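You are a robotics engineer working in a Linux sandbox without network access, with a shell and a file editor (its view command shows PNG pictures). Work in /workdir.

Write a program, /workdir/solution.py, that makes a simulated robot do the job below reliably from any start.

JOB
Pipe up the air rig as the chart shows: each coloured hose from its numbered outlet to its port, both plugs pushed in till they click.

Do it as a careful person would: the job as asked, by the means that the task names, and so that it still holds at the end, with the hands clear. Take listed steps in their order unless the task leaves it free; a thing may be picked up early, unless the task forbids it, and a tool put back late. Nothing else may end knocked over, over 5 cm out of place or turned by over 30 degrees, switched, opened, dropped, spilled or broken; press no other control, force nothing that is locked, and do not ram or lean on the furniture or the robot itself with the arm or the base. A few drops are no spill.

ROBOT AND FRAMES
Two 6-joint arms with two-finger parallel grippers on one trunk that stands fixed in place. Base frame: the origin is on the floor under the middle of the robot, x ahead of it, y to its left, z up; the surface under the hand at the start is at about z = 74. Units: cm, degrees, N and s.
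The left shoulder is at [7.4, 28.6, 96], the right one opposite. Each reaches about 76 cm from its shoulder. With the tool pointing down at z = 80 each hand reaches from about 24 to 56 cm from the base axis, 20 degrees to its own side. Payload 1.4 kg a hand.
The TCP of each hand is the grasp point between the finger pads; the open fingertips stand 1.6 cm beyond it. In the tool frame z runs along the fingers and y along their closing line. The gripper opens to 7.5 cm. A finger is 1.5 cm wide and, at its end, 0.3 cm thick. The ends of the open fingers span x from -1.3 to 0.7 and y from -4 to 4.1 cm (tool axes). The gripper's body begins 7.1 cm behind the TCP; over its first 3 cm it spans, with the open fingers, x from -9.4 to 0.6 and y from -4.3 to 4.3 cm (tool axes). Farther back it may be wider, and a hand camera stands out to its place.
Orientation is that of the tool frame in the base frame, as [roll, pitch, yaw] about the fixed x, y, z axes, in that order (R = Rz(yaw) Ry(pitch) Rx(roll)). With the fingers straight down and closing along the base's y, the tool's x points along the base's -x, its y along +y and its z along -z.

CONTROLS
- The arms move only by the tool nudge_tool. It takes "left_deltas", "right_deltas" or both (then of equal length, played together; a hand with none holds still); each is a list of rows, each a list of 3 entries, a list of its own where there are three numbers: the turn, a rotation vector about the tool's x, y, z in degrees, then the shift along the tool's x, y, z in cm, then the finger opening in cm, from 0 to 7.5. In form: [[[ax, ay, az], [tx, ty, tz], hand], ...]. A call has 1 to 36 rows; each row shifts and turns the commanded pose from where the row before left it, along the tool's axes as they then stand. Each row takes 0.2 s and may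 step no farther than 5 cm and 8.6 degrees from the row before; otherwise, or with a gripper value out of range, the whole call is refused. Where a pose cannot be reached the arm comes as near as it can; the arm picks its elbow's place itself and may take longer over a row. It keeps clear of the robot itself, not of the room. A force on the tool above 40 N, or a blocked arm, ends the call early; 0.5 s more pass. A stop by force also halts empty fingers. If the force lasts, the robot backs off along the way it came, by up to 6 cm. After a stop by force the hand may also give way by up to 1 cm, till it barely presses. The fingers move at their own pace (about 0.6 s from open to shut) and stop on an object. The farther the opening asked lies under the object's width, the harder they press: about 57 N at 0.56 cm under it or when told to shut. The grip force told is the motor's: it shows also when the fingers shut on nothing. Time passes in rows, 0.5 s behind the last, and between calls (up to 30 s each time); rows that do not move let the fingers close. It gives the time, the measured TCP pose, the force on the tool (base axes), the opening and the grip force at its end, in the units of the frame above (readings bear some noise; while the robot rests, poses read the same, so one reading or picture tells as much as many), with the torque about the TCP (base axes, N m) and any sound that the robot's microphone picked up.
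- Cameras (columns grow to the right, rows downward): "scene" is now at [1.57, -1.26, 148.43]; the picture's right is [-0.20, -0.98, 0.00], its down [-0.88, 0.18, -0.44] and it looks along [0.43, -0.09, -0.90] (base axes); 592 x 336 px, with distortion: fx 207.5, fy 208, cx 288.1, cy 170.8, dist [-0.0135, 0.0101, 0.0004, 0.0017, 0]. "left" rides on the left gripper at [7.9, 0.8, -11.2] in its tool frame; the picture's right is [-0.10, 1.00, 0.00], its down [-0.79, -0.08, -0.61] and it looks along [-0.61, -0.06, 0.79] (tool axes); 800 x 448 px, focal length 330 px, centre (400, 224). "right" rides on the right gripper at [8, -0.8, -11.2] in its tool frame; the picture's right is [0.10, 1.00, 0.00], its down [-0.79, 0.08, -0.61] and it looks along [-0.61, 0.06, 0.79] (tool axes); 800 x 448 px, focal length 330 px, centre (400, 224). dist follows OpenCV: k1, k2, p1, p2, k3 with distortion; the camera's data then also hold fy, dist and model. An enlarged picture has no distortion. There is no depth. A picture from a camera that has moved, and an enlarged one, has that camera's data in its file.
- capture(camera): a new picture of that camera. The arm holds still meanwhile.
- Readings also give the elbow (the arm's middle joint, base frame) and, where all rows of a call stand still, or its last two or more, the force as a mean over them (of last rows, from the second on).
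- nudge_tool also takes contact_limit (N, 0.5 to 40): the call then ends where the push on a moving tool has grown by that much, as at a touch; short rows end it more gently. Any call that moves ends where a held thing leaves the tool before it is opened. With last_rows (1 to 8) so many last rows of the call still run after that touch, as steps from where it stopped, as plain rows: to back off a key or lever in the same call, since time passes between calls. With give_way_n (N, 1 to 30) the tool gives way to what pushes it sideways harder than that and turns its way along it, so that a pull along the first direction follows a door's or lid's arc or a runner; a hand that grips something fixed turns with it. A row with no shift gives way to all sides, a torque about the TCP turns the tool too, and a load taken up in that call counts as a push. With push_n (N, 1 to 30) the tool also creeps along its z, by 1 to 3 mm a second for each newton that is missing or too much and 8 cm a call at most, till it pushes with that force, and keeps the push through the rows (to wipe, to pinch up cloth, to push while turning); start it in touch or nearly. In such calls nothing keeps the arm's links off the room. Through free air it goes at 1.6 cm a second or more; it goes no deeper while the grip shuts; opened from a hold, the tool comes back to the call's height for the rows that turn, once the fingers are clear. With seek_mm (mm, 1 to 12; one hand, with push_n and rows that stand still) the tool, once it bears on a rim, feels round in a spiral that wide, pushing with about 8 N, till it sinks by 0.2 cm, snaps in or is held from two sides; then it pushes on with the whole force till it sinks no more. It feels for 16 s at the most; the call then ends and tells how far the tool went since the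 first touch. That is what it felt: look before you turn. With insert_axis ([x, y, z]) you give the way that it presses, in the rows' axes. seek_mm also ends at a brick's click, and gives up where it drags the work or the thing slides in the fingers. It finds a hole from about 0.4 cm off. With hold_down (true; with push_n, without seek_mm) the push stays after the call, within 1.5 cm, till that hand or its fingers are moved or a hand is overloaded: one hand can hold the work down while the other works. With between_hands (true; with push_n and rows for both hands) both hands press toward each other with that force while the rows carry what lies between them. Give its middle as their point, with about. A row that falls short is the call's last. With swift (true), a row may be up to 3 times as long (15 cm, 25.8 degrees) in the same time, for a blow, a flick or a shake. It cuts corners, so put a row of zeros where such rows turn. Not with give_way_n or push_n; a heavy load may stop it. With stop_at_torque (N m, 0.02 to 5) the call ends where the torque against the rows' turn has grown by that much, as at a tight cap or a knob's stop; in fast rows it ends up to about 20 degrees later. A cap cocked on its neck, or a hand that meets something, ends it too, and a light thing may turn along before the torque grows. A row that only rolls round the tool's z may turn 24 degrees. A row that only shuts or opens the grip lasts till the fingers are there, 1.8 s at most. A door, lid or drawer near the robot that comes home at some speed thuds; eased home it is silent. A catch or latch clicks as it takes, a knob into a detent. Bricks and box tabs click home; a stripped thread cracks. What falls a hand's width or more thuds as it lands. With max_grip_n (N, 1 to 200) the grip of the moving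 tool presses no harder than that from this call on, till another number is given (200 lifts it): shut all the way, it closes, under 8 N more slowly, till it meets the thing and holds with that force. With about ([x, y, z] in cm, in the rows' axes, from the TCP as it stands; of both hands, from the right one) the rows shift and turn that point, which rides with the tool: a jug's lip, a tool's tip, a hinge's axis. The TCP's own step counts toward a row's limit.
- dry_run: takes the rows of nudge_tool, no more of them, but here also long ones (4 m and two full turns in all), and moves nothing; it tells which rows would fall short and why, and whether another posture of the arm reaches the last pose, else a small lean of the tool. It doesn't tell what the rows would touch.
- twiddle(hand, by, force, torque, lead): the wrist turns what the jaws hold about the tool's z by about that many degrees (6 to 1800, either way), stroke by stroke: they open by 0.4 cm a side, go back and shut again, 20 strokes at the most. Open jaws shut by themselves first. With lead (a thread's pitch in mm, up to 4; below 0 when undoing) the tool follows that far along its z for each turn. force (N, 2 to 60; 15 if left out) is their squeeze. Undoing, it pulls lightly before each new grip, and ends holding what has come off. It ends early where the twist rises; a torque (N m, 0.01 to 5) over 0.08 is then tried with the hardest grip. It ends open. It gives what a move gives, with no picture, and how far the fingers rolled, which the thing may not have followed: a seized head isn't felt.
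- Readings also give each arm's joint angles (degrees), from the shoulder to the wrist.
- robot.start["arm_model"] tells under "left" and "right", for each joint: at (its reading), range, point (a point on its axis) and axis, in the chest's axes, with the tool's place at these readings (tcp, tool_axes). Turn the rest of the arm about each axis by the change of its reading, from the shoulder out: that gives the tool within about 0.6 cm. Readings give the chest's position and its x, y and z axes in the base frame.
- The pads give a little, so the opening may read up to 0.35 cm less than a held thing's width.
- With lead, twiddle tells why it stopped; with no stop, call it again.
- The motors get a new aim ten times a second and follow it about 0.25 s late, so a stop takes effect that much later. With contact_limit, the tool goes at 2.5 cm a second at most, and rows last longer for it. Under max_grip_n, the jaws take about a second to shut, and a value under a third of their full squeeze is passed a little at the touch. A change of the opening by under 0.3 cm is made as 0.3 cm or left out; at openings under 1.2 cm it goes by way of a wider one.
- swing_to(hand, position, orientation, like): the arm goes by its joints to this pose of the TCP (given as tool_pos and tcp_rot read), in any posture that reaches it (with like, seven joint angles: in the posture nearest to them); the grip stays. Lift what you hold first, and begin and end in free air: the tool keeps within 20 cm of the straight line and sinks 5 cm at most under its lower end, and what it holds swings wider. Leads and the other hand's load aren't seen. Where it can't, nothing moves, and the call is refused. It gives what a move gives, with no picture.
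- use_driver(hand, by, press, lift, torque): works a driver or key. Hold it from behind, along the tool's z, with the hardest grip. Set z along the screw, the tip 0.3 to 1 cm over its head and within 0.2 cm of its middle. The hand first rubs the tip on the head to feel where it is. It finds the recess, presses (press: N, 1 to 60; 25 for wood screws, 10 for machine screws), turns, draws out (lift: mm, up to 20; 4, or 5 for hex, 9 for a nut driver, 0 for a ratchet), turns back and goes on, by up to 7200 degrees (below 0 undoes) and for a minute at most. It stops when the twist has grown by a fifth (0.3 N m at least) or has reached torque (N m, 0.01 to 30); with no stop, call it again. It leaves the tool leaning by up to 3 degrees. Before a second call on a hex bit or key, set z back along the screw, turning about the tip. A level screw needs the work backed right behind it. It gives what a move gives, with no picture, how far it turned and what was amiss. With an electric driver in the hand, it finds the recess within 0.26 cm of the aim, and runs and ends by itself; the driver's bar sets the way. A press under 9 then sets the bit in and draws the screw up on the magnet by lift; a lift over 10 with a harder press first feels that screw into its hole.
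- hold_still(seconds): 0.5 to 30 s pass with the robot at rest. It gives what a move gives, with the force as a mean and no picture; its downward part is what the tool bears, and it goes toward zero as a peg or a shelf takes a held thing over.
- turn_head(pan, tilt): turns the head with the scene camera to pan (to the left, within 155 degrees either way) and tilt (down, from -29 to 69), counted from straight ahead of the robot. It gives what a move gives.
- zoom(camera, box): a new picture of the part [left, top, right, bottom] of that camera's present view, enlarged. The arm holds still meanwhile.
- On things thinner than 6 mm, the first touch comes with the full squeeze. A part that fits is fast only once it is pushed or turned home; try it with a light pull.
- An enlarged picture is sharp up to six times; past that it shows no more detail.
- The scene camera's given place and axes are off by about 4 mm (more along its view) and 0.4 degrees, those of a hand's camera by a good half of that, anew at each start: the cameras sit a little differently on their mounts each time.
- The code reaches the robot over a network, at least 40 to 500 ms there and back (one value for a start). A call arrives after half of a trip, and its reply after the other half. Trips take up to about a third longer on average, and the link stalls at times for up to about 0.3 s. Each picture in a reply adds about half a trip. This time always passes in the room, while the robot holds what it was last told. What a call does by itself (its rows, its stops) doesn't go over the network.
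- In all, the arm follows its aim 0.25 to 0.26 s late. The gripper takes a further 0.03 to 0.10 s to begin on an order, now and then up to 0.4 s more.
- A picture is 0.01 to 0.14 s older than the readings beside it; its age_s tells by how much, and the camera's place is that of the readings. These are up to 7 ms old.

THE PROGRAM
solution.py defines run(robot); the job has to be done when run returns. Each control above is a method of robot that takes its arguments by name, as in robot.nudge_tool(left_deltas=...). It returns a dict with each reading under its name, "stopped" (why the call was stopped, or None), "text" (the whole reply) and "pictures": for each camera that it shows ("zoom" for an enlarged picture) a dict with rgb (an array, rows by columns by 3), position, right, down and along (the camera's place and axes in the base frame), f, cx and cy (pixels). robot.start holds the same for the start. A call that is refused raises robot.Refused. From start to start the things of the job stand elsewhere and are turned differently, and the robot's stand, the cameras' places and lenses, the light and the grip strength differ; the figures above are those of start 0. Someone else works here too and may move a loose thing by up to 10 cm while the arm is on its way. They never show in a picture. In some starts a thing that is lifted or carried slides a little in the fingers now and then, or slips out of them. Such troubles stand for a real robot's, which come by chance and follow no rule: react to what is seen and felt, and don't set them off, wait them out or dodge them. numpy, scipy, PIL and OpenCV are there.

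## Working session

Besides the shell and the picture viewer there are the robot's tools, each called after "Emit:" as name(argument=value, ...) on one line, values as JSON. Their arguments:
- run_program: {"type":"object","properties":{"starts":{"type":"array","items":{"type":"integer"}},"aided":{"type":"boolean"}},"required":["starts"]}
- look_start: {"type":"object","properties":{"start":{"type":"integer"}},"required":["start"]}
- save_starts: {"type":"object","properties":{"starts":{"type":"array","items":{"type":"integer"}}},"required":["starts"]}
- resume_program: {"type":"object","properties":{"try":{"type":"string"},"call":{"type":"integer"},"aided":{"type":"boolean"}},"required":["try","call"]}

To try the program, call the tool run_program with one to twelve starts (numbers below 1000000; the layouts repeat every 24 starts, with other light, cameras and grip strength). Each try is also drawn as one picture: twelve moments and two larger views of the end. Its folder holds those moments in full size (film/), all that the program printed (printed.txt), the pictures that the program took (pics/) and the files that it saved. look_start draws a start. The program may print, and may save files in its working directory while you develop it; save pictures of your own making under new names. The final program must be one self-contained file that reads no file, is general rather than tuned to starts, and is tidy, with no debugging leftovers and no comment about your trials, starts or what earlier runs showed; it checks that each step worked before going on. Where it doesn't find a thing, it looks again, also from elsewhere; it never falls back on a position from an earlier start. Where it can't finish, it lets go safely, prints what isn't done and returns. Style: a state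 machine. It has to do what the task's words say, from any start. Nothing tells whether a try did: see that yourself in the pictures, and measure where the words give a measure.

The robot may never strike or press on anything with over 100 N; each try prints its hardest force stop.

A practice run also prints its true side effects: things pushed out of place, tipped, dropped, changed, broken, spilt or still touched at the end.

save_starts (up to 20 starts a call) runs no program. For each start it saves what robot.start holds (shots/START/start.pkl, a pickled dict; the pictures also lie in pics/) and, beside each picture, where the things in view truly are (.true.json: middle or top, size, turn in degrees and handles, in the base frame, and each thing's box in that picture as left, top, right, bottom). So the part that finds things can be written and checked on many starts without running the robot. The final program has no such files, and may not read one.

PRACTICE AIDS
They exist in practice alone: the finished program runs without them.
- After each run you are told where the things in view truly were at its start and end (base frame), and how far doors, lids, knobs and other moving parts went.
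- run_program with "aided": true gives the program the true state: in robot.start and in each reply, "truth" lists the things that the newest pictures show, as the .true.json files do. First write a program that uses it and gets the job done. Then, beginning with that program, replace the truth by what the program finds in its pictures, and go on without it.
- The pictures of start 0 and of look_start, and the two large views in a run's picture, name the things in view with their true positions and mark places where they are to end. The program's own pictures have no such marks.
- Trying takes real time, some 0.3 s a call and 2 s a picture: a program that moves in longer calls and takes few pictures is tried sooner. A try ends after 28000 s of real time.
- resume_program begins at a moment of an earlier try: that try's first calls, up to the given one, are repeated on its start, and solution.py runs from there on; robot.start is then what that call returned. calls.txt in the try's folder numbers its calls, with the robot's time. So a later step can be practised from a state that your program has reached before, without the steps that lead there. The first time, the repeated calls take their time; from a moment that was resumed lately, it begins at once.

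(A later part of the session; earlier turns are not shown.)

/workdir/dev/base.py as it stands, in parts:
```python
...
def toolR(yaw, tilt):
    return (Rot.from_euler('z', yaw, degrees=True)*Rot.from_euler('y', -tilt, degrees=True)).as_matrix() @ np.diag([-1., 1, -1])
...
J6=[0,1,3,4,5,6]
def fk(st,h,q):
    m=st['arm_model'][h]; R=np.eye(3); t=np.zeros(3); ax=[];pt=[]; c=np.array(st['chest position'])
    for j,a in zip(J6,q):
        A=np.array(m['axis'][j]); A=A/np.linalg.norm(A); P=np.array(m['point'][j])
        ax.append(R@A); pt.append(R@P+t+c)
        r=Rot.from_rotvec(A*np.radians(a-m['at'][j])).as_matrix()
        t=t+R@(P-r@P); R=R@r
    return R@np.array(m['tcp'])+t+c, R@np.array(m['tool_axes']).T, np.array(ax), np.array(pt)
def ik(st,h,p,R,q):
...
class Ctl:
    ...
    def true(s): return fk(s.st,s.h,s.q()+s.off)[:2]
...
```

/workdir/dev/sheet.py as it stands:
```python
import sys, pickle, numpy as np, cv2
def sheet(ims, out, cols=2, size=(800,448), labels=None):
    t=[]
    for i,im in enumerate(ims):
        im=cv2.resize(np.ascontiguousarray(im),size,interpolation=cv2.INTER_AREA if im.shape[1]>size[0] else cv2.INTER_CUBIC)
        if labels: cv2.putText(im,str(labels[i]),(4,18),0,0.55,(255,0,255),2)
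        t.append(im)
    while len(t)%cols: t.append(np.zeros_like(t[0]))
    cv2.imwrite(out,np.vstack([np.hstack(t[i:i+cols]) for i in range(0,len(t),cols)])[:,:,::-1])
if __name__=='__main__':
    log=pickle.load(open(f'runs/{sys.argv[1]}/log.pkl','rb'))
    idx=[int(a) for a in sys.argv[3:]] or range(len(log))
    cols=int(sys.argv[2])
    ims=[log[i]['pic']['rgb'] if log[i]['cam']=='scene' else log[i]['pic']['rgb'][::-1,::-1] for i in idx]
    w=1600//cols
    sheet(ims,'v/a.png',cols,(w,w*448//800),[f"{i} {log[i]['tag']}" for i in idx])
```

View /workdir/v/a.png

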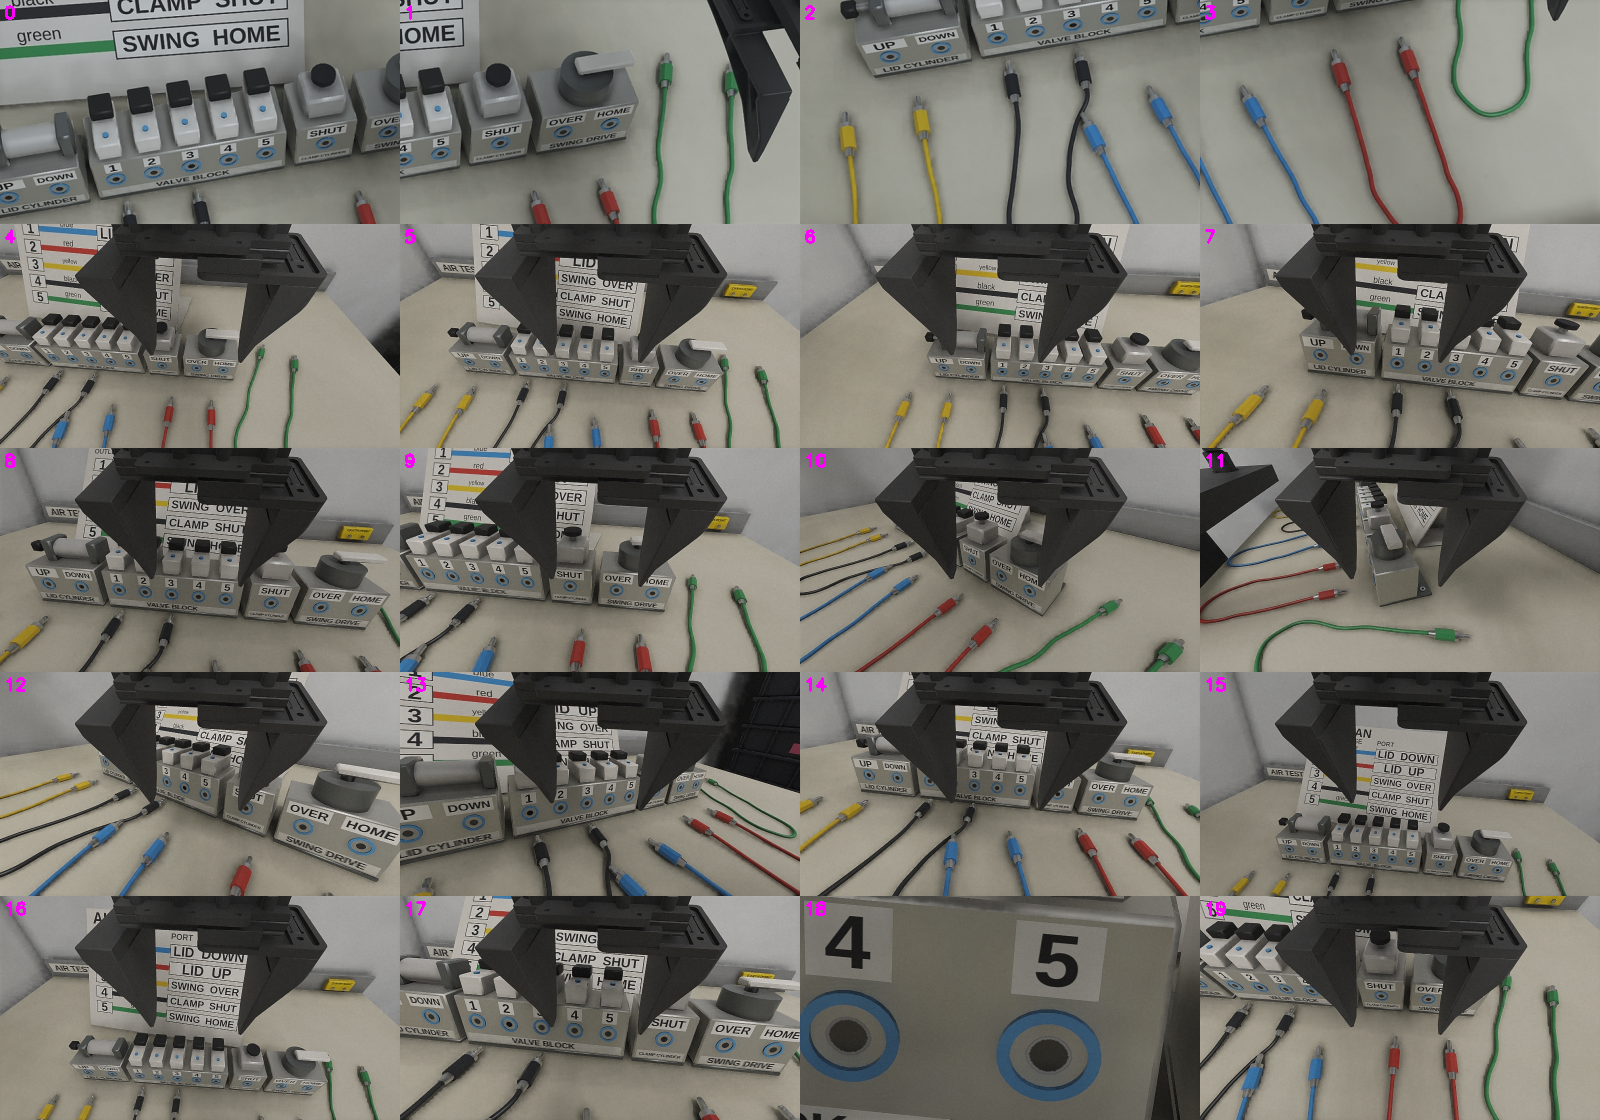

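```bash
cd /workdir; ls v | head -40; cat > dev/lay.py <<'E'
import json,glob,numpy as np,cv2,pickle
COL=dict(blue=(255,100,0),red=(0,0,255),yellow=(0,200,220),black=(0,0,0),green=(0,160,0))
def things(n):
    T={}
    for f in glob.glob(f'shots/{n}/pics/*.true.json'):
        for t in json.load(open(f))['things']: T[(t['name'],tuple(t['centre']))]=t
    return list(T.values())
if __name__=='__main__':
  tiles=[]
  for n in range(24):
    im=np.full((260,400,3),255,np.uint8); P=lambda p:(int(200-p[1]*3.5),int(300-p[0]*3.5))
    st=pickle.load(open(f'shots/{n}/start.pkl','rb'))
    for x in range(20,90,10): cv2.line(im,P((x,60)),P((x,-60)),(220,220,220))
    for y in range(-50,60,10): cv2.line(im,P((10,y)),P((90,y)),(220,220,220))
    for t in things(n):
        c=COL.get(t['name'].split()[0],(150,0,150))
        if 'plug' in t['name']:
            a=np.radians(t['yaw']+90); d=np.array([np.cos(a),np.sin(a)])*2.5
            cv2.arrowedLine(im,P(t['centre'][:2]-d),P(t['centre'][:2]+d),c,2,tipLength=0.4)
        elif 'corners' in t: cv2.polylines(im,[np.array([P(p) for p in t['corners']])],True,c,1)
        else: cv2.circle(im,P(t['centre']),4,c,-1); cv2.putText(im,t['name'][:10],P(t['centre']),0,0.35,c)
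    cv2.putText(im,str(n),(4,18),0,0.6,(0,0,0),2); cv2.rectangle(im,(0,0),(399,259),(0,0,0))
    tiles.append(im)
    print(n,st['chest position'],st['left_tool_pos'],st['right_tool_pos'],set(t['name'] for t in things(n) if 'hose' not in t['name']))
  cv2.imwrite('v/a.png',np.vstack([np.hstack(tiles[i:i+4]) for i in range(0,24,4)]))
E
python dev/lay.py
```

```text
a.png
hands.png
scenes0.png
scenes1.png
0 [0.01, 0.0, 95.99] [27.06, 4.12, 100.02] [30.49, -25.03, 99.86] set()
1 [0.01, -0.01, 96.0] [24.61, 11.55, 102.57] [30.42, -13.36, 99.92] set()
2 [-0.01, -0.02, 96.02] [25.26, 47.69, 99.61] [26.3, -7.45, 99.92] set()
3 [0.01, 0.02, 96.01] [23.24, 49.58, 99.53] [28.75, -42.36, 99.68] set()
4 [0.0, 0.0, 96.0] [24.97, 47.59, 99.83] [30.35, -13.89, 99.91] set()
5 [-0.0, 0.0, 96.0] [30.27, 14.04, 99.93] [30.41, -13.33, 99.97] set()
6 [0.01, -0.01, 95.98] [23.2, 49.55, 102.59] [28.67, -42.4, 99.48] set()
7 [-0.0, -0.01, 96.01] [27.94, 28.06, 99.79] [30.01, -39.92, 99.6] set()
8 [0.0, 0.0, 96.01] [25.22, 47.34, 99.65] [30.17, -13.86, 99.89] set()
9 [0.03, -0.01, 96.0] [27.22, 45.06, 102.18] [25.5, -47.36, 99.68] set()
10 [0.0, -0.02, 96.01] [28.55, 17.4, 99.89] [27.32, -45.0, 99.76] set()
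11 [0.01, 0.01, 96.0] [31.08, 12.69, 99.92] [27.3, -44.75, 99.55] {'air chart'}
12 [0.01, -0.01, 96.0] [32.37, 30.98, 99.89] [29.83, -39.75, 99.52] set()
13 [0.0, 0.0, 96.0] [33.82, 30.11, 99.87] [29.92, -39.84, 99.48] set()
14 [-0.0, 0.02, 95.99] [28.97, 16.84, 99.87] [31.03, -12.33, 99.9] set()
15 [0.0, 0.01, 95.99] [31.92, 23.03, 99.87] [29.89, -39.93, 99.5] set()
16 [-0.0, -0.02, 95.99] [31.43, 27.52, 99.83] [30.15, -39.86, 99.76] set()
17 [-0.01, 0.0, 95.99] [29.26, 16.1, 102.78] [28.57, -42.28, 99.39] set()
18 [0.0, 0.02, 95.99] [30.28, 14.14, 99.91] [30.39, -13.56, 99.91] {'air chart'}
19 [0.01, 0.0, 96.01] [28.18, 27.73, 99.81] [26.72, -4.11, 99.98] set()
20 [0.02, -0.01, 96.0] [30.67, 24.96, 99.89] [30.3, -38.92, 99.78] set()
21 [-0.0, -0.0, 96.01] [28.23, 17.94, 99.86] [26.28, -7.44, 99.93] set()
22 [0.0, 0.01, 95.99] [26.96, 4.66, 100.05] [33.06, -26.25, 99.89] set()
23 [-0.01, -0.02, 95.98] [30.21, 14.28, 99.96] [27.19, -44.74, 99.55] set()
```

View /workdir/v/a.png

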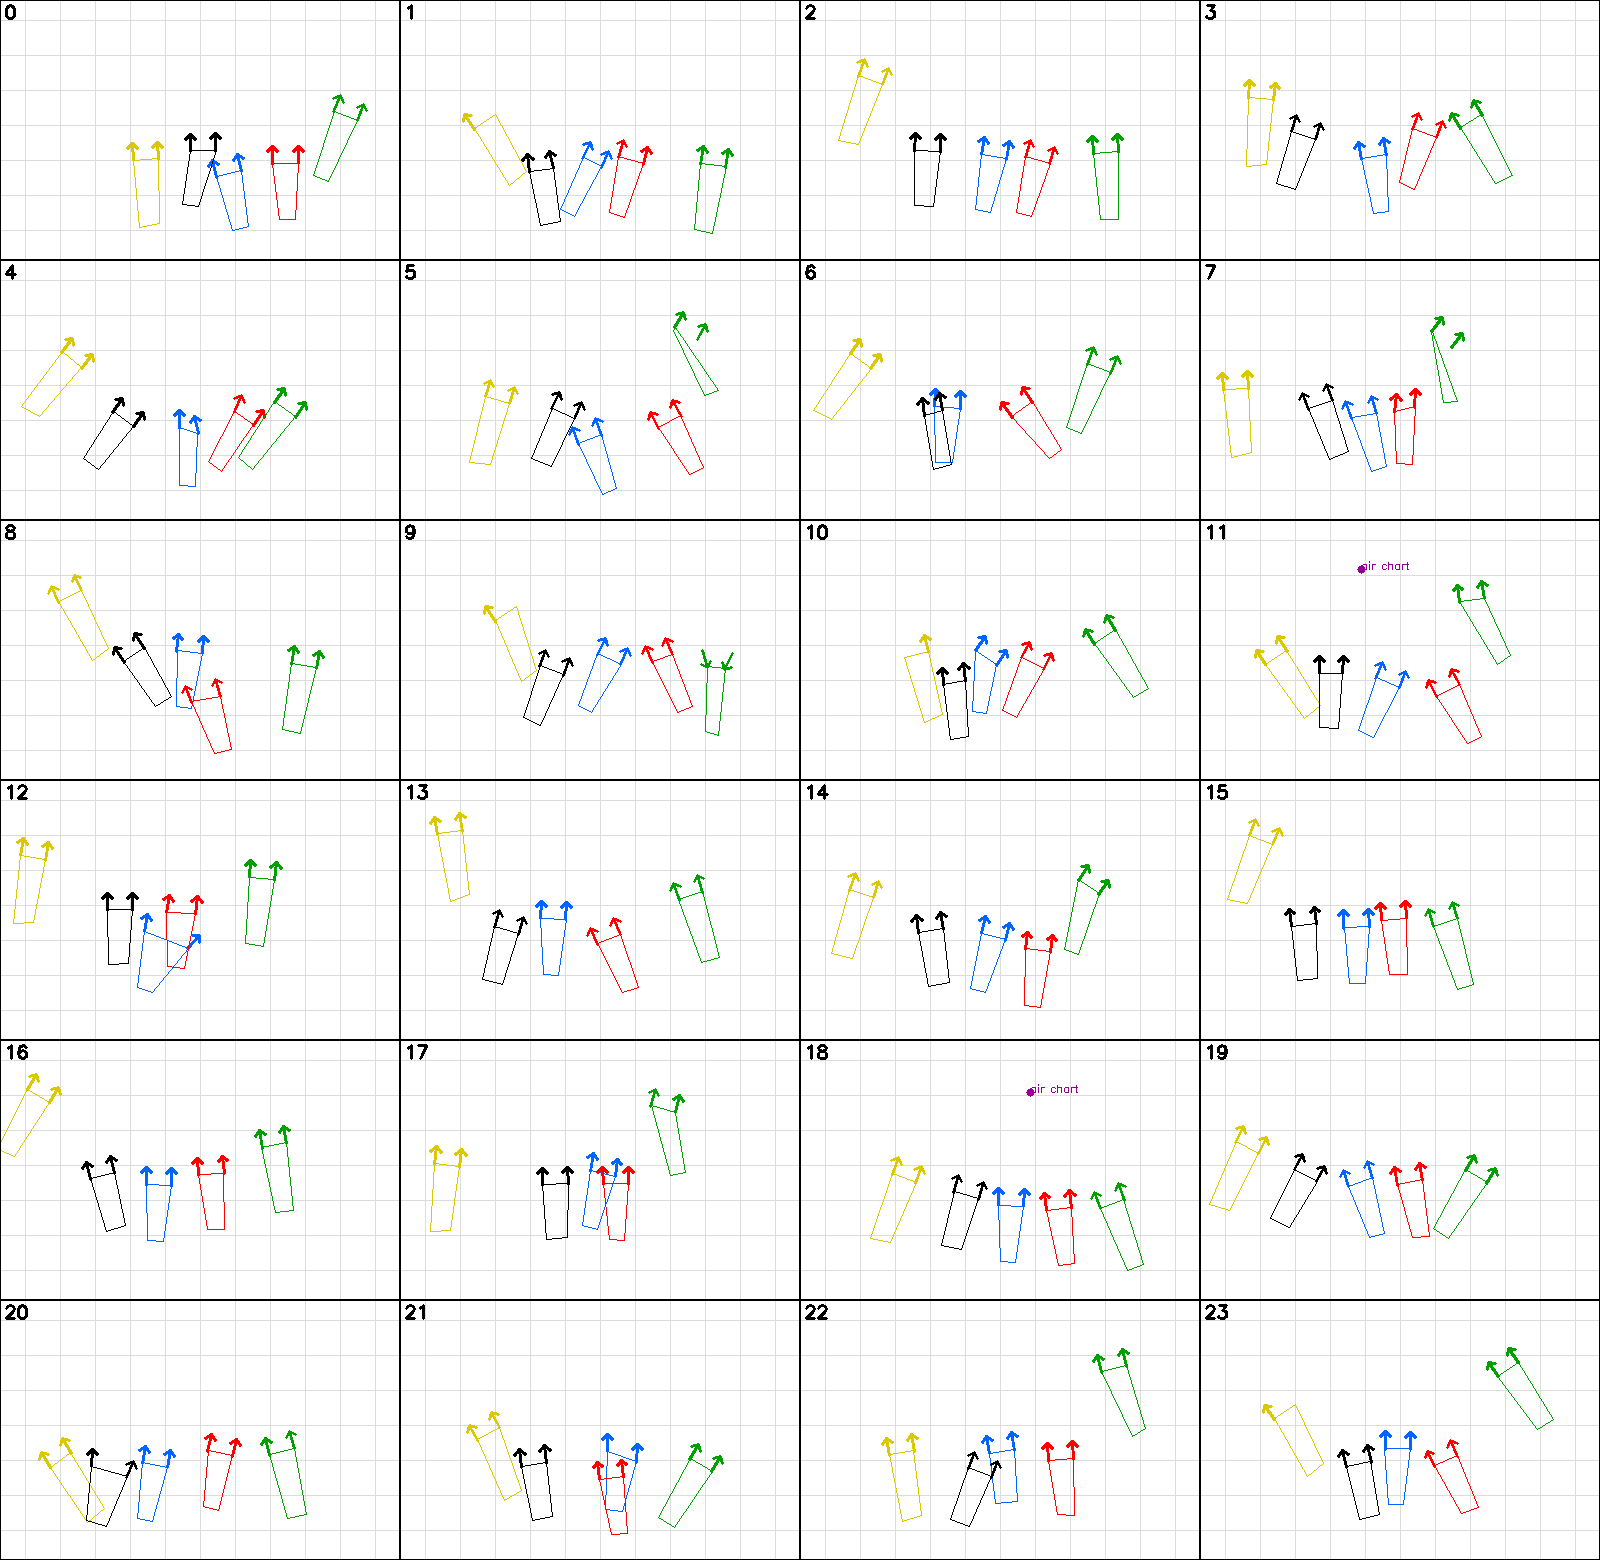

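```bash
cd /workdir; cat > dev/reach.py <<'E'
import sys; sys.path.insert(0,'dev')
from base import *
from lay import things
st=pickle.load(open('shots/0/start.pkl','rb'))
print(sorted(set(t['foot_top_z'][0] for n in range(24) for t in things(n) if 'plug' in t['name'])))
def ok(h,p,R):
    m=st['arm_model'][h]; sy=30 if h=='left' else -30
    a=np.degrees(np.arctan2(p[1]-sy,p[0]-6))*(-1 if h=='left' else 1)
    try: q=ik(st,h,np.array(p,float),R,[a,50,90,40,90,a])
    except Exception: return None
    p1,R1=fk(st,h,q)[:2]; rg=np.array(m['range'])[J6]
    if np.linalg.norm(p1-p)>0.05 or (q<rg[:,0]+2).any() or (q>rg[:,1]-2).any(): return None
    return q
for z,tilt,yaw in ((78.3,30,0),(75.3,30,0),(75.3,30,-30),(75.3,30,30),(95,0,0),(90,-10,0),(100,10,0)):
    print('z',z,'tilt',tilt,'yaw',yaw)
    for x in range(72,18,-4):
        print(x,''.join({(0,0):' .',(1,0):' L',(0,1):' R',(1,1):' B'}[(ok('left',[x,y,z],toolR(yaw,tilt)) is not None,ok('right',[x,y,z],toolR(yaw,tilt)) is not None)] for y in range(56,-57,-4)))
print('  ',''.join('%2d'%(abs(y)//4) for y in range(56,-57,-4)))
for y in (-30,-20,-10,0,10,14): print(y,ok('right',[46,y,78.3],toolR(0,30)))
E
python dev/reach.py
```

```text
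[73.9, 74.0, 74.4]
z 78.3 tilt 30 yaw 0
72  . . . . . . . . . . . . . . . . . . . . . . . . . . . . .
68  . . . . . . . . . . . . . . . . . . . . . . . . . . . . .
64  . . L L L L L L L L L L . . . . . R R R R R R R R R R . .
60  L L L L L L L L L L L L L L . R R R R R R R R R R R R R R
56  L L L L L L L L L L L L L L B R R R R R R R R R R R R R R
52  L L L L L L L L L L L L L B B B R R R R R R R R R R R R R
48  L L L L L L L L L L L L B B B B B R R R R R R R R R R R R
44  L L L L L L L L L L L B B B B B B B R R R R R R R R R R R
40  L L L L L L L L L L B B B B B B B B B R R R R R R R R R R
36  L L L L L L L L L L B B B B B B B B B R R R R R R R R R R
32  L L L L L L L L L B B B B B B B B B B B R R R R R R R R R
28  L L L L L L L L L B B B B B B B B B B B R R R R R R R R R
24  L L L L L L L L L B B B B B B B B B B B R R R R R R R R R
20  L L L L L . . . . B B B B B B B B B B B . . . . R R R R R
z 75.3 tilt 30 yaw 0
72  . . . . . . . . . . . . . . . . . . . . . . . . . . . . .
68  . . . . . . . . . . . . . . . . . . . . . . . . . . . . .
64  . . L L L L L L L L L L . . . . . R R R R R R R R R R . .
60  L L L L L L L L L L L L L L . R R R R R R R R R R R R R R
56  L L L L L L L L L L L L L L B R R R R R R R R R R R R R R
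52  L L L L L L L L L L L L B B B B B R R R R R R R R R R R R
48  L L L L L L L L L L L L B B B B B R R R R R R R R R R R R
44  L L L L L L L L L L L B B B B B B B R R R R R R R R R R R
40  L L L L L L L L L L B B B B B B B B B R R R R R R R R R R
36  L L L L L L L L L L B B B B B B B B B R R R R R R R R R R
32  L L L L L L L L L B B B B B B B B B B B R R R R R R R R R
28  L L L L L L L L L B B B B B B B B B B B R R R R R R R R R
24  L L L L L L . . L B B B B B B B B B B B R . . R R R R R R
20  L L L L L . . . . B B B B B B B B B B B . . . . R R R R R
z 75.3 tilt 30 yaw -30
72  . . . . . . . . . . . . . . . . . . . . . . . . . . . . .
68  . . . . . . . . . . . . . . . . . . . . . . . . . . . . .
64  . . . . L L L L L L L L . . . . . . . R R R R R R R R . .
60  . L L L L L L L L L L L L L L . R R R R R R R R R R R R R
56  L L L L L L L L L L L L L L L B R R R R R R R R R R R R R
52  L L L L L L L L L L L L L L B B B R R R R R R R R R R R R
48  L L L L L L L L L L L L L B B B B B R R R R R R R R R R R
44  L L L L L L L L L L L L B B B B B B B R R R R R R R R R R
40  L L L L L L L L L L L B B B B B B B B B R R R R R R R R R
36  L L L L L L L L L L L B B B B B B B B B R R R R R R R R R
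32  L L L L L L L L L L B B B B B B B B B B B R R R R R R R R
28  L L L L L L L L L L B B B B B B B B B B B R R R R R R R R
24  L L L L L L L . . L B B B B B B B B B B B R . . R R R R R
20  L L L L L L . . . . B B B B B B B B B B B . . . . R R R R
z 75.3 tilt 30 yaw 30
72  . . . . . . . . . . . . . . . . . . . . . . . . . . . . .
68  . . . . . . . . . . . . . . . . . . . . . . . . . . . . .
64  . . L L L L L L L L . . . . . . . R R R R R R R R . . . .
60  L L L L L L L L L L L L L . R R R R R R R R R R R R R R .
56  L L L L L L L L L L L L L B R R R R R R R R R R R R R R R
52  L L L L L L L L L L L L B B B R R R R R R R R R R R R R R
48  L L L L L L L L L L L B B B B B R R R R R R R R R R R R R
44  L L L L L L L L L L B B B B B B B R R R R R R R R R R R R
40  L L L L L L L L L B B B B B B B B B R R R R R R R R R R R
36  L L L L L L L L L B B B B B B B B B R R R R R R R R R R R
32  L L L L L L L L B B B B B B B B B B B R R R R R R R R R R
28  L L L L L L L L B B B B B B B B B B B R R R R R R R R R R
24  L L L L L . . L B B B B B B B B B B B R . . R R R R R R R
20  L L L L . . . . B B B B B B B B B B B . . . . R R R R R R
z 95 tilt 0 yaw 0
72  . . . . . . . . . . . . . . . . . . . . . . . . . . . . .
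68  . . . . . . . . . . . . . . . . . . . . . . . . . . . . .
64  . . . . . . . . . . . . . . . . . . . . . . . . . . . . .
60  . . . . . . . . . . . . . . . . . . . . . . . . . . . . .
56  . . . . . . . . . . . . . . . . . . . . . . . . . . . . .
52  . . . . . . . . . . . . . . . . . . . . . . . . . . . . .
48  . . . . . . . . . . . . . . . . . . . . . . . . . . . . .
44  . . . L L L L L L L L . . . . . . . R R R R R R R R . . .
40  . L L L L L L L L L L L L . . . R R R R R R R R R R R R .
36  L L L L L L L L L L L L L L . R R R R R R R R R R R R R R
32  L L L L L L L L L L L L L L B R R R R R R R R R R R R R R
28  L L L L L L L L L L L L L B B B R R R R R R R R R R R R R
24  L L L L L L L L L L L L B B B B B R R R R R R R R R R R R
20  L L L L L L L L L L L L B B B B B R R R R R R R R R R R R
z 90 tilt -10 yaw 0
72  . . . . . . . . . . . . . . . . . . . . . . . . . . . . .
68  . . . . . . . . . . . . . . . . . . . . . . . . . . . . .
64  . . . . . . . . . . . . . . . . . . . . . . . . . . . . .
60  . . . . . . . . . . . . . . . . . . . . . . . . . . . . .
56  . . . . . . . . . . . . . . . . . . . . . . . . . . . . .
52  . . . . . . . . . . . . . . . . . . . . . . . . . . . . .
48  . . . . . . . . . . . . . . . . . . . . . . . . . . . . .
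44  . . . . . L L L L . . . . . . . . . . . R R R R . . . . .
40  . . L L L L L L L L L L . . . . . R R R R R R R R R R . .
36  L L L L L L L L L L L L L L . R R R R R R R R R R R R R R
32  L L L L L L L L L L L L L L B R R R R R R R R R R R R R R
28  L L L L L L L L L L L L L B B B R R R R R R R R R R R R R
24  L L L L L L L L L L L L B B B B B R R R R R R R R R R R R
20  L L L L L L L L L L L B B B B B B B R R R R R R R R R R R
z 100 tilt 10 yaw 0
72  . . . . . . . . . . . . . . . . . . . . . . . . . . . . .
68  . . . . . . . . . . . . . . . . . . . . . . . . . . . . .
64  . . . . . . . . . . . . . . . . . . . . . . . . . . . . .
60  . . . . . . . . . . . . . . . . . . . . . . . . . . . . .
56  . . . . . . . . . . . . . . . . . . . . . . . . . . . . .
52  . . . . . . . . . . . . . . . . . . . . . . . . . . . . .
48  . . . . . L L L L . . . . . . . . . . . R R R R . . . . .
44  . . L L L L L L L L L L . . . . . R R R R R R R R R R . .
40  . L L L L L L L L L L L L . . . R R R R R R R R R R R R .
36  L L L L L L L L L L L L L L . R R R R R R R R R R R R R R
32  L L L L L L L L L L L L L L B R R R R R R R R R R R R R R
28  L L L L L L L L L L L L L B B B R R R R R R R R R R R R R
24  L L L L L L L L L L L L L B B B R R R R R R R R R R R R R
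20  L L L L L L L L L L L L L B B B R R R R R R R R R R R R R
   1413121110 9 8 7 6 5 4 3 2 1 0 1 2 3 4 5 6 7 8 91011121314
-30 [ -0.    27.55 122.03   0.42  90.     0.  ]
-20 [ 15.73  29.84 117.93   3.17  97.8   13.71]
-10 [ 29.4   36.45 105.85  11.   104.21  26.02]
0 [ 40.21  47.35  85.36  23.5  108.84  36.21]
10 [ 48.42  65.9   49.21  43.93 111.97  44.31]
14 None
```

View /workdir/v/hands.png

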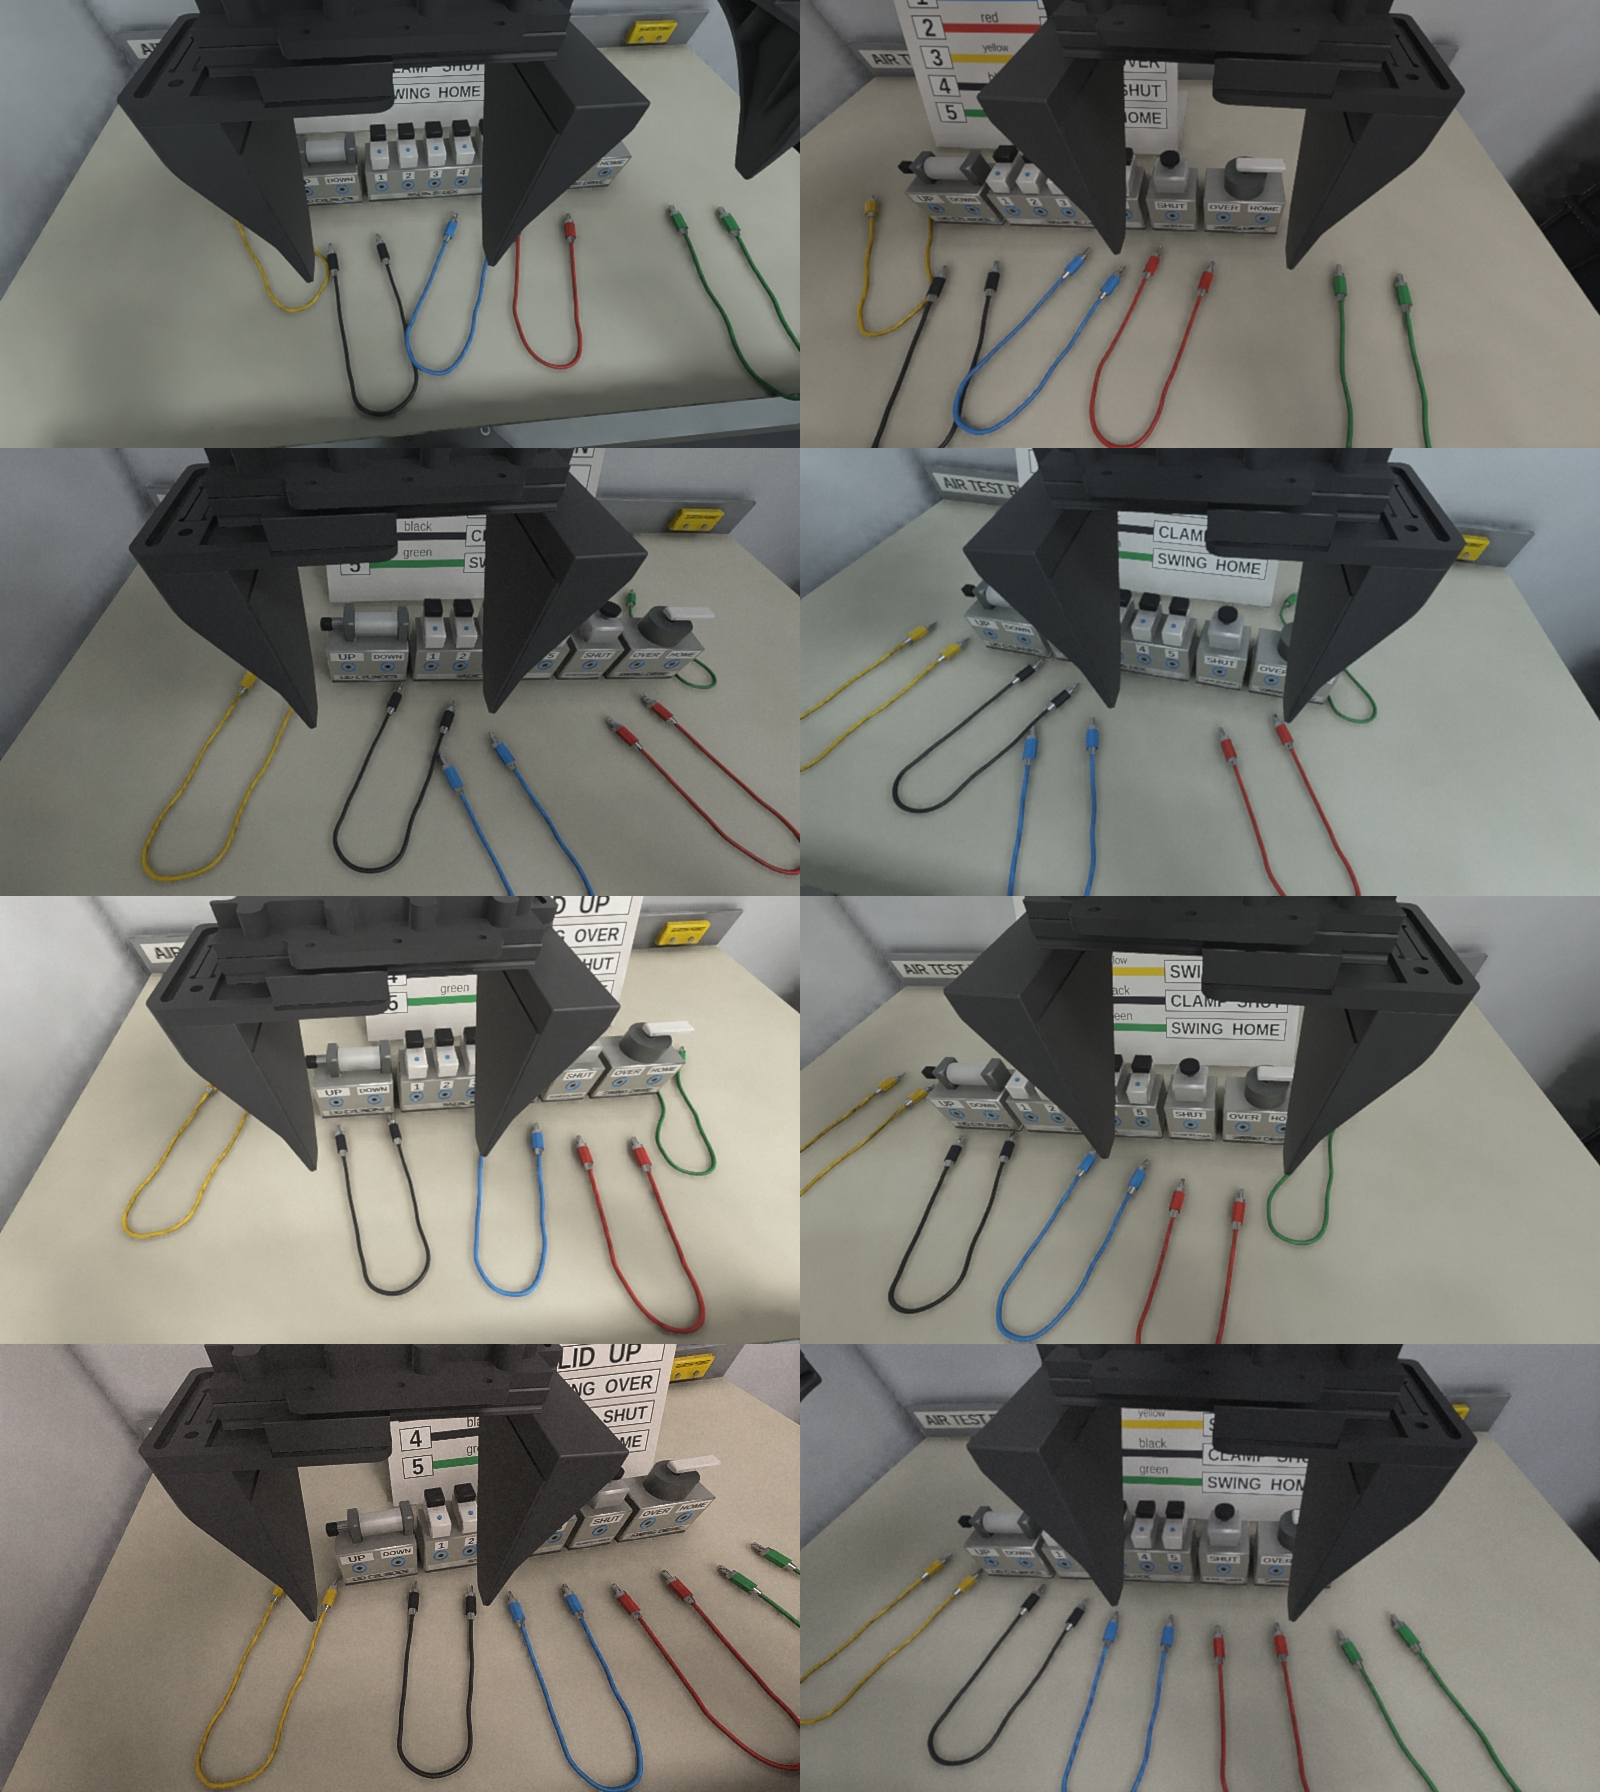

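```bash
cd /workdir; python - <<'E'
import pickle,sys
sys.path.insert(0,'dev')
from sheet import sheet
ims=[];lab=[]
for r in ('007','010','011','014'):
    log=pickle.load(open(f'runs/{r}_start0/log.pkl','rb'))
    print(r,[(i,l['tag'],l['box']) for i,l in enumerate(log)])
log=pickle.load(open(f'runs/007_start0/log.pkl','rb'))
sheet([l['pic']['rgb'][::-1,::-1] for l in log[:8]],'v/a.png',2,(800,448),[l['tag'] for l in log[:8]])
E
```

```text
007 [(0, 'above', None), (1, '1cm', None), (2, 'down', None), (3, 'down', [300, 130, 500, 242]), (4, 'shut', [300, 130, 500, 242]), (5, 'lift', None), (6, 'lift', [300, 130, 500, 242]), (7, 'pre', None), (8, 'pre', [300, 130, 500, 242]), (9, 'pre2', [300, 130, 500, 242]), (10, '', [280, 125, 340, 159]), (11, 'pushed', [300, 130, 500, 242]), (12, 'open', [300, 130, 500, 242]), (13, 'away', None)]
010 [(0, 'above', None), (1, 'touch', [333, 150, 467, 225]), (2, 'swept', [333, 150, 467, 225]), (3, 'pushed', [300, 130, 500, 242]), (4, 'open', [300, 130, 500, 242]), (5, 'away', None)]
011 [(0, 'above', None), (1, '0 0.25', [333, 180, 467, 255]), (2, '0 0.25 pushed', [333, 180, 467, 255]), (3, '-0.1 0.25', [333, 180, 467, 255]), (4, '-0.1 0.25 pushed', [333, 180, 467, 255]), (5, '0 0.35', [333, 180, 467, 255]), (6, '0 0.35 pushed', [333, 180, 467, 255]), (7, '0.1 0.3', [333, 180, 467, 255]), (8, '0.1 0.3 pushed', [333, 180, 467, 255]), (9, 'pushed', [300, 130, 500, 242]), (10, 'open', [300, 130, 500, 242]), (11, 'away', None)]
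014 [(0, 'above', None), (1, 'pushed', [300, 130, 500, 242]), (2, 'open', [300, 130, 500, 242]), (3, 'away', None), (4, '', None), (5, '', [300, 130, 500, 242]), (6, '', [300, 60, 500, 172]), (7, '', [400, 130, 600, 242])]
```

View /workdir/v/a.png

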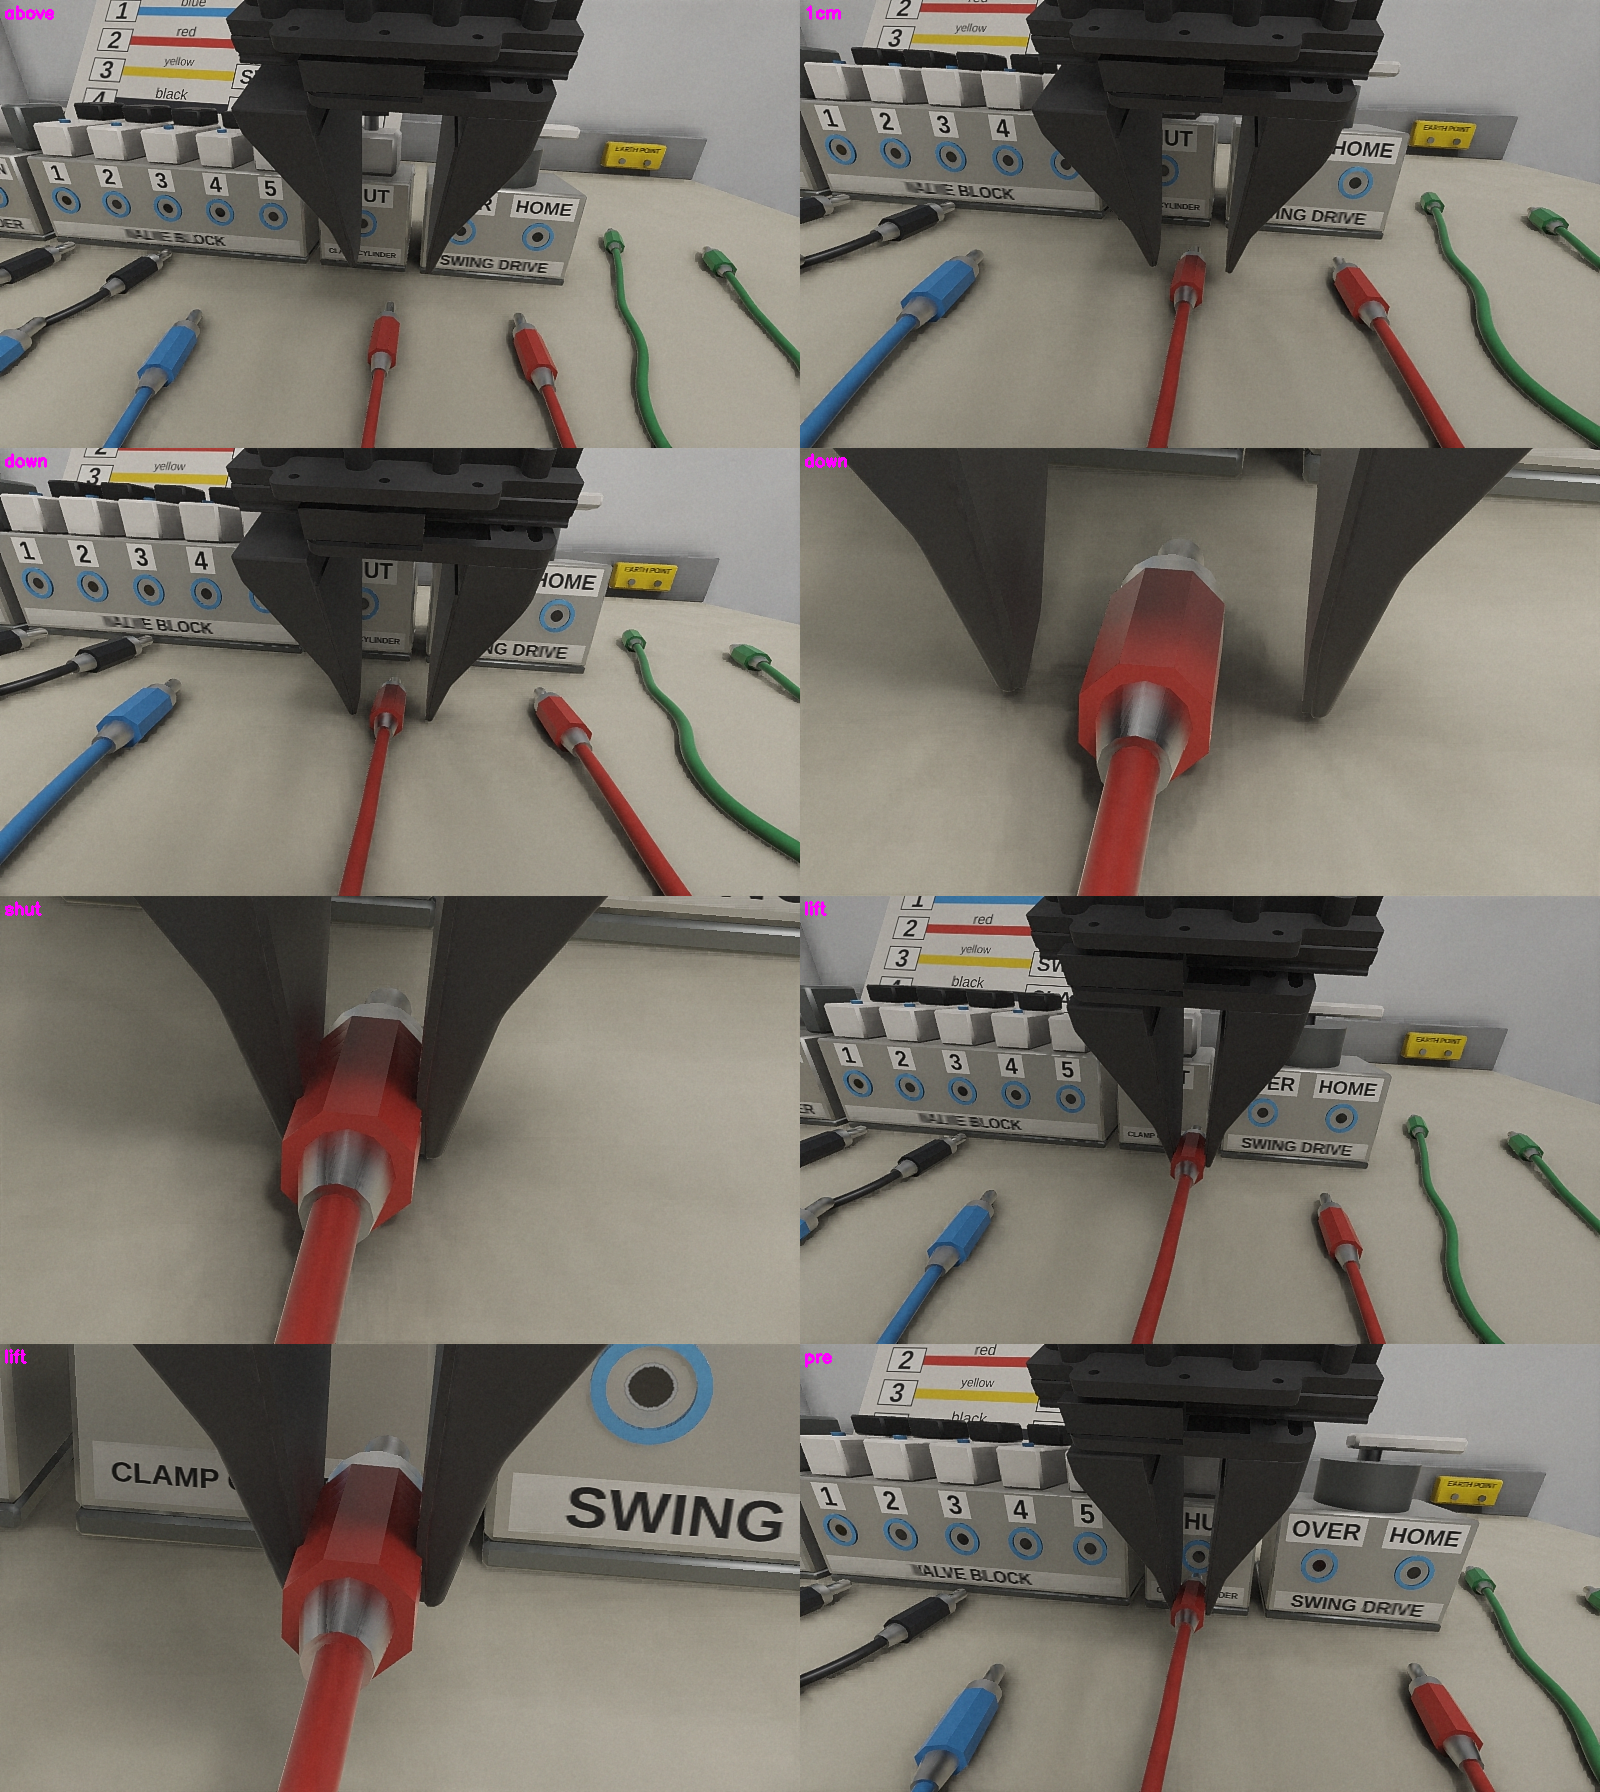

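```bash
cd /workdir; df -h . | tail -1; ls runs/007_start0 runs/007_start0/pics | head -50; head -5 runs/007_start0/calls.txt; cat runs/007_start0/pics/$(ls runs/007_start0/pics | grep zoom | grep json | head -1); python - <<'E'
import pickle
for n in (0,1,2,3):
    s=pickle.load(open(f'shots/{n}/start.pkl','rb'))
    print({k:v for k,v in s['pictures']['right'].items() if k!='rgb'})
E
```

```text
/dev/vda        252G  1.7G   80G   3% /
runs/007_start0:
calls.txt
film
film.png
log.pkl
pics
printed.txt
solution.py

runs/007_start0/pics:
000_left.json
000_left.png
000_right.json
000_right.png
000_scene.json
000_scene.png
006_right.json
006_right.png
011_right.json
011_right.png
015_right.json
015_right.png
017_zoom.json
017_zoom.png
019_zoom.json
019_zoom.png
024_right.json
024_right.png
025_zoom.json
025_zoom.png
032_right.json
032_right.png
033_zoom.json
033_zoom.png
039_zoom.json
039_zoom.png
040_zoom.json
040_zoom.png
043_zoom.json
043_zoom.png
046_zoom.json
046_zoom.png
048_right.json
048_right.png
1 3.4 s nudge_tool
2 6.0 s nudge_tool
3 7.2 s nudge_tool
4 8.4 s nudge_tool
5 8.5 s capture
{"position": [28.04, -21.39, 81.21], "right": [-0.103, 0.9936, -0.0477], "down": [0.3234, 0.0788, 0.943], "along": [0.9406, 0.0818, -0.3294], "f": 1318.7, "cx": 400.0, "cy": 376.0, "age_s": 0.042}{'position': array([ 22.57, -25.96, 111.01]), 'right': array([-0.1009,  0.9949,  0.0083]), 'down': array([0.7867, 0.0747, 0.6129]), 'along': array([ 0.6091,  0.0683, -0.7902]), 'f': 329.7, 'cx': 400.0, 'cy': 224.0, 'age_s': 0.046}
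{'position': array([ 22.53, -14.39, 111.08]), 'right': array([-0.1107,  0.9938,  0.0105]), 'down': array([0.7863, 0.0811, 0.6125]), 'along': array([ 0.6079,  0.0761, -0.7904]), 'f': 329.7, 'cx': 400.0, 'cy': 224.0, 'age_s': 0.097}
{'position': array([ 18.34,  -8.36, 111.03]), 'right': array([-0.1056,  0.9944,  0.0017]), 'down': array([0.7809, 0.0818, 0.6192]), 'along': array([ 0.6156,  0.0668, -0.7852]), 'f': 329.7, 'cx': 400.0, 'cy': 224.0, 'age_s': 0.026}
{'position': array([ 20.87, -43.04, 110.96]), 'right': array([-8.92e-02,  9.96e-01,  3.00e-04]), 'down': array([0.7943, 0.0709, 0.6032]), 'along': array([ 0.6008,  0.0539, -0.7976]), 'f': 329.7, 'cx': 400.0, 'cy': 224.0, 'age_s': 0.044}
```

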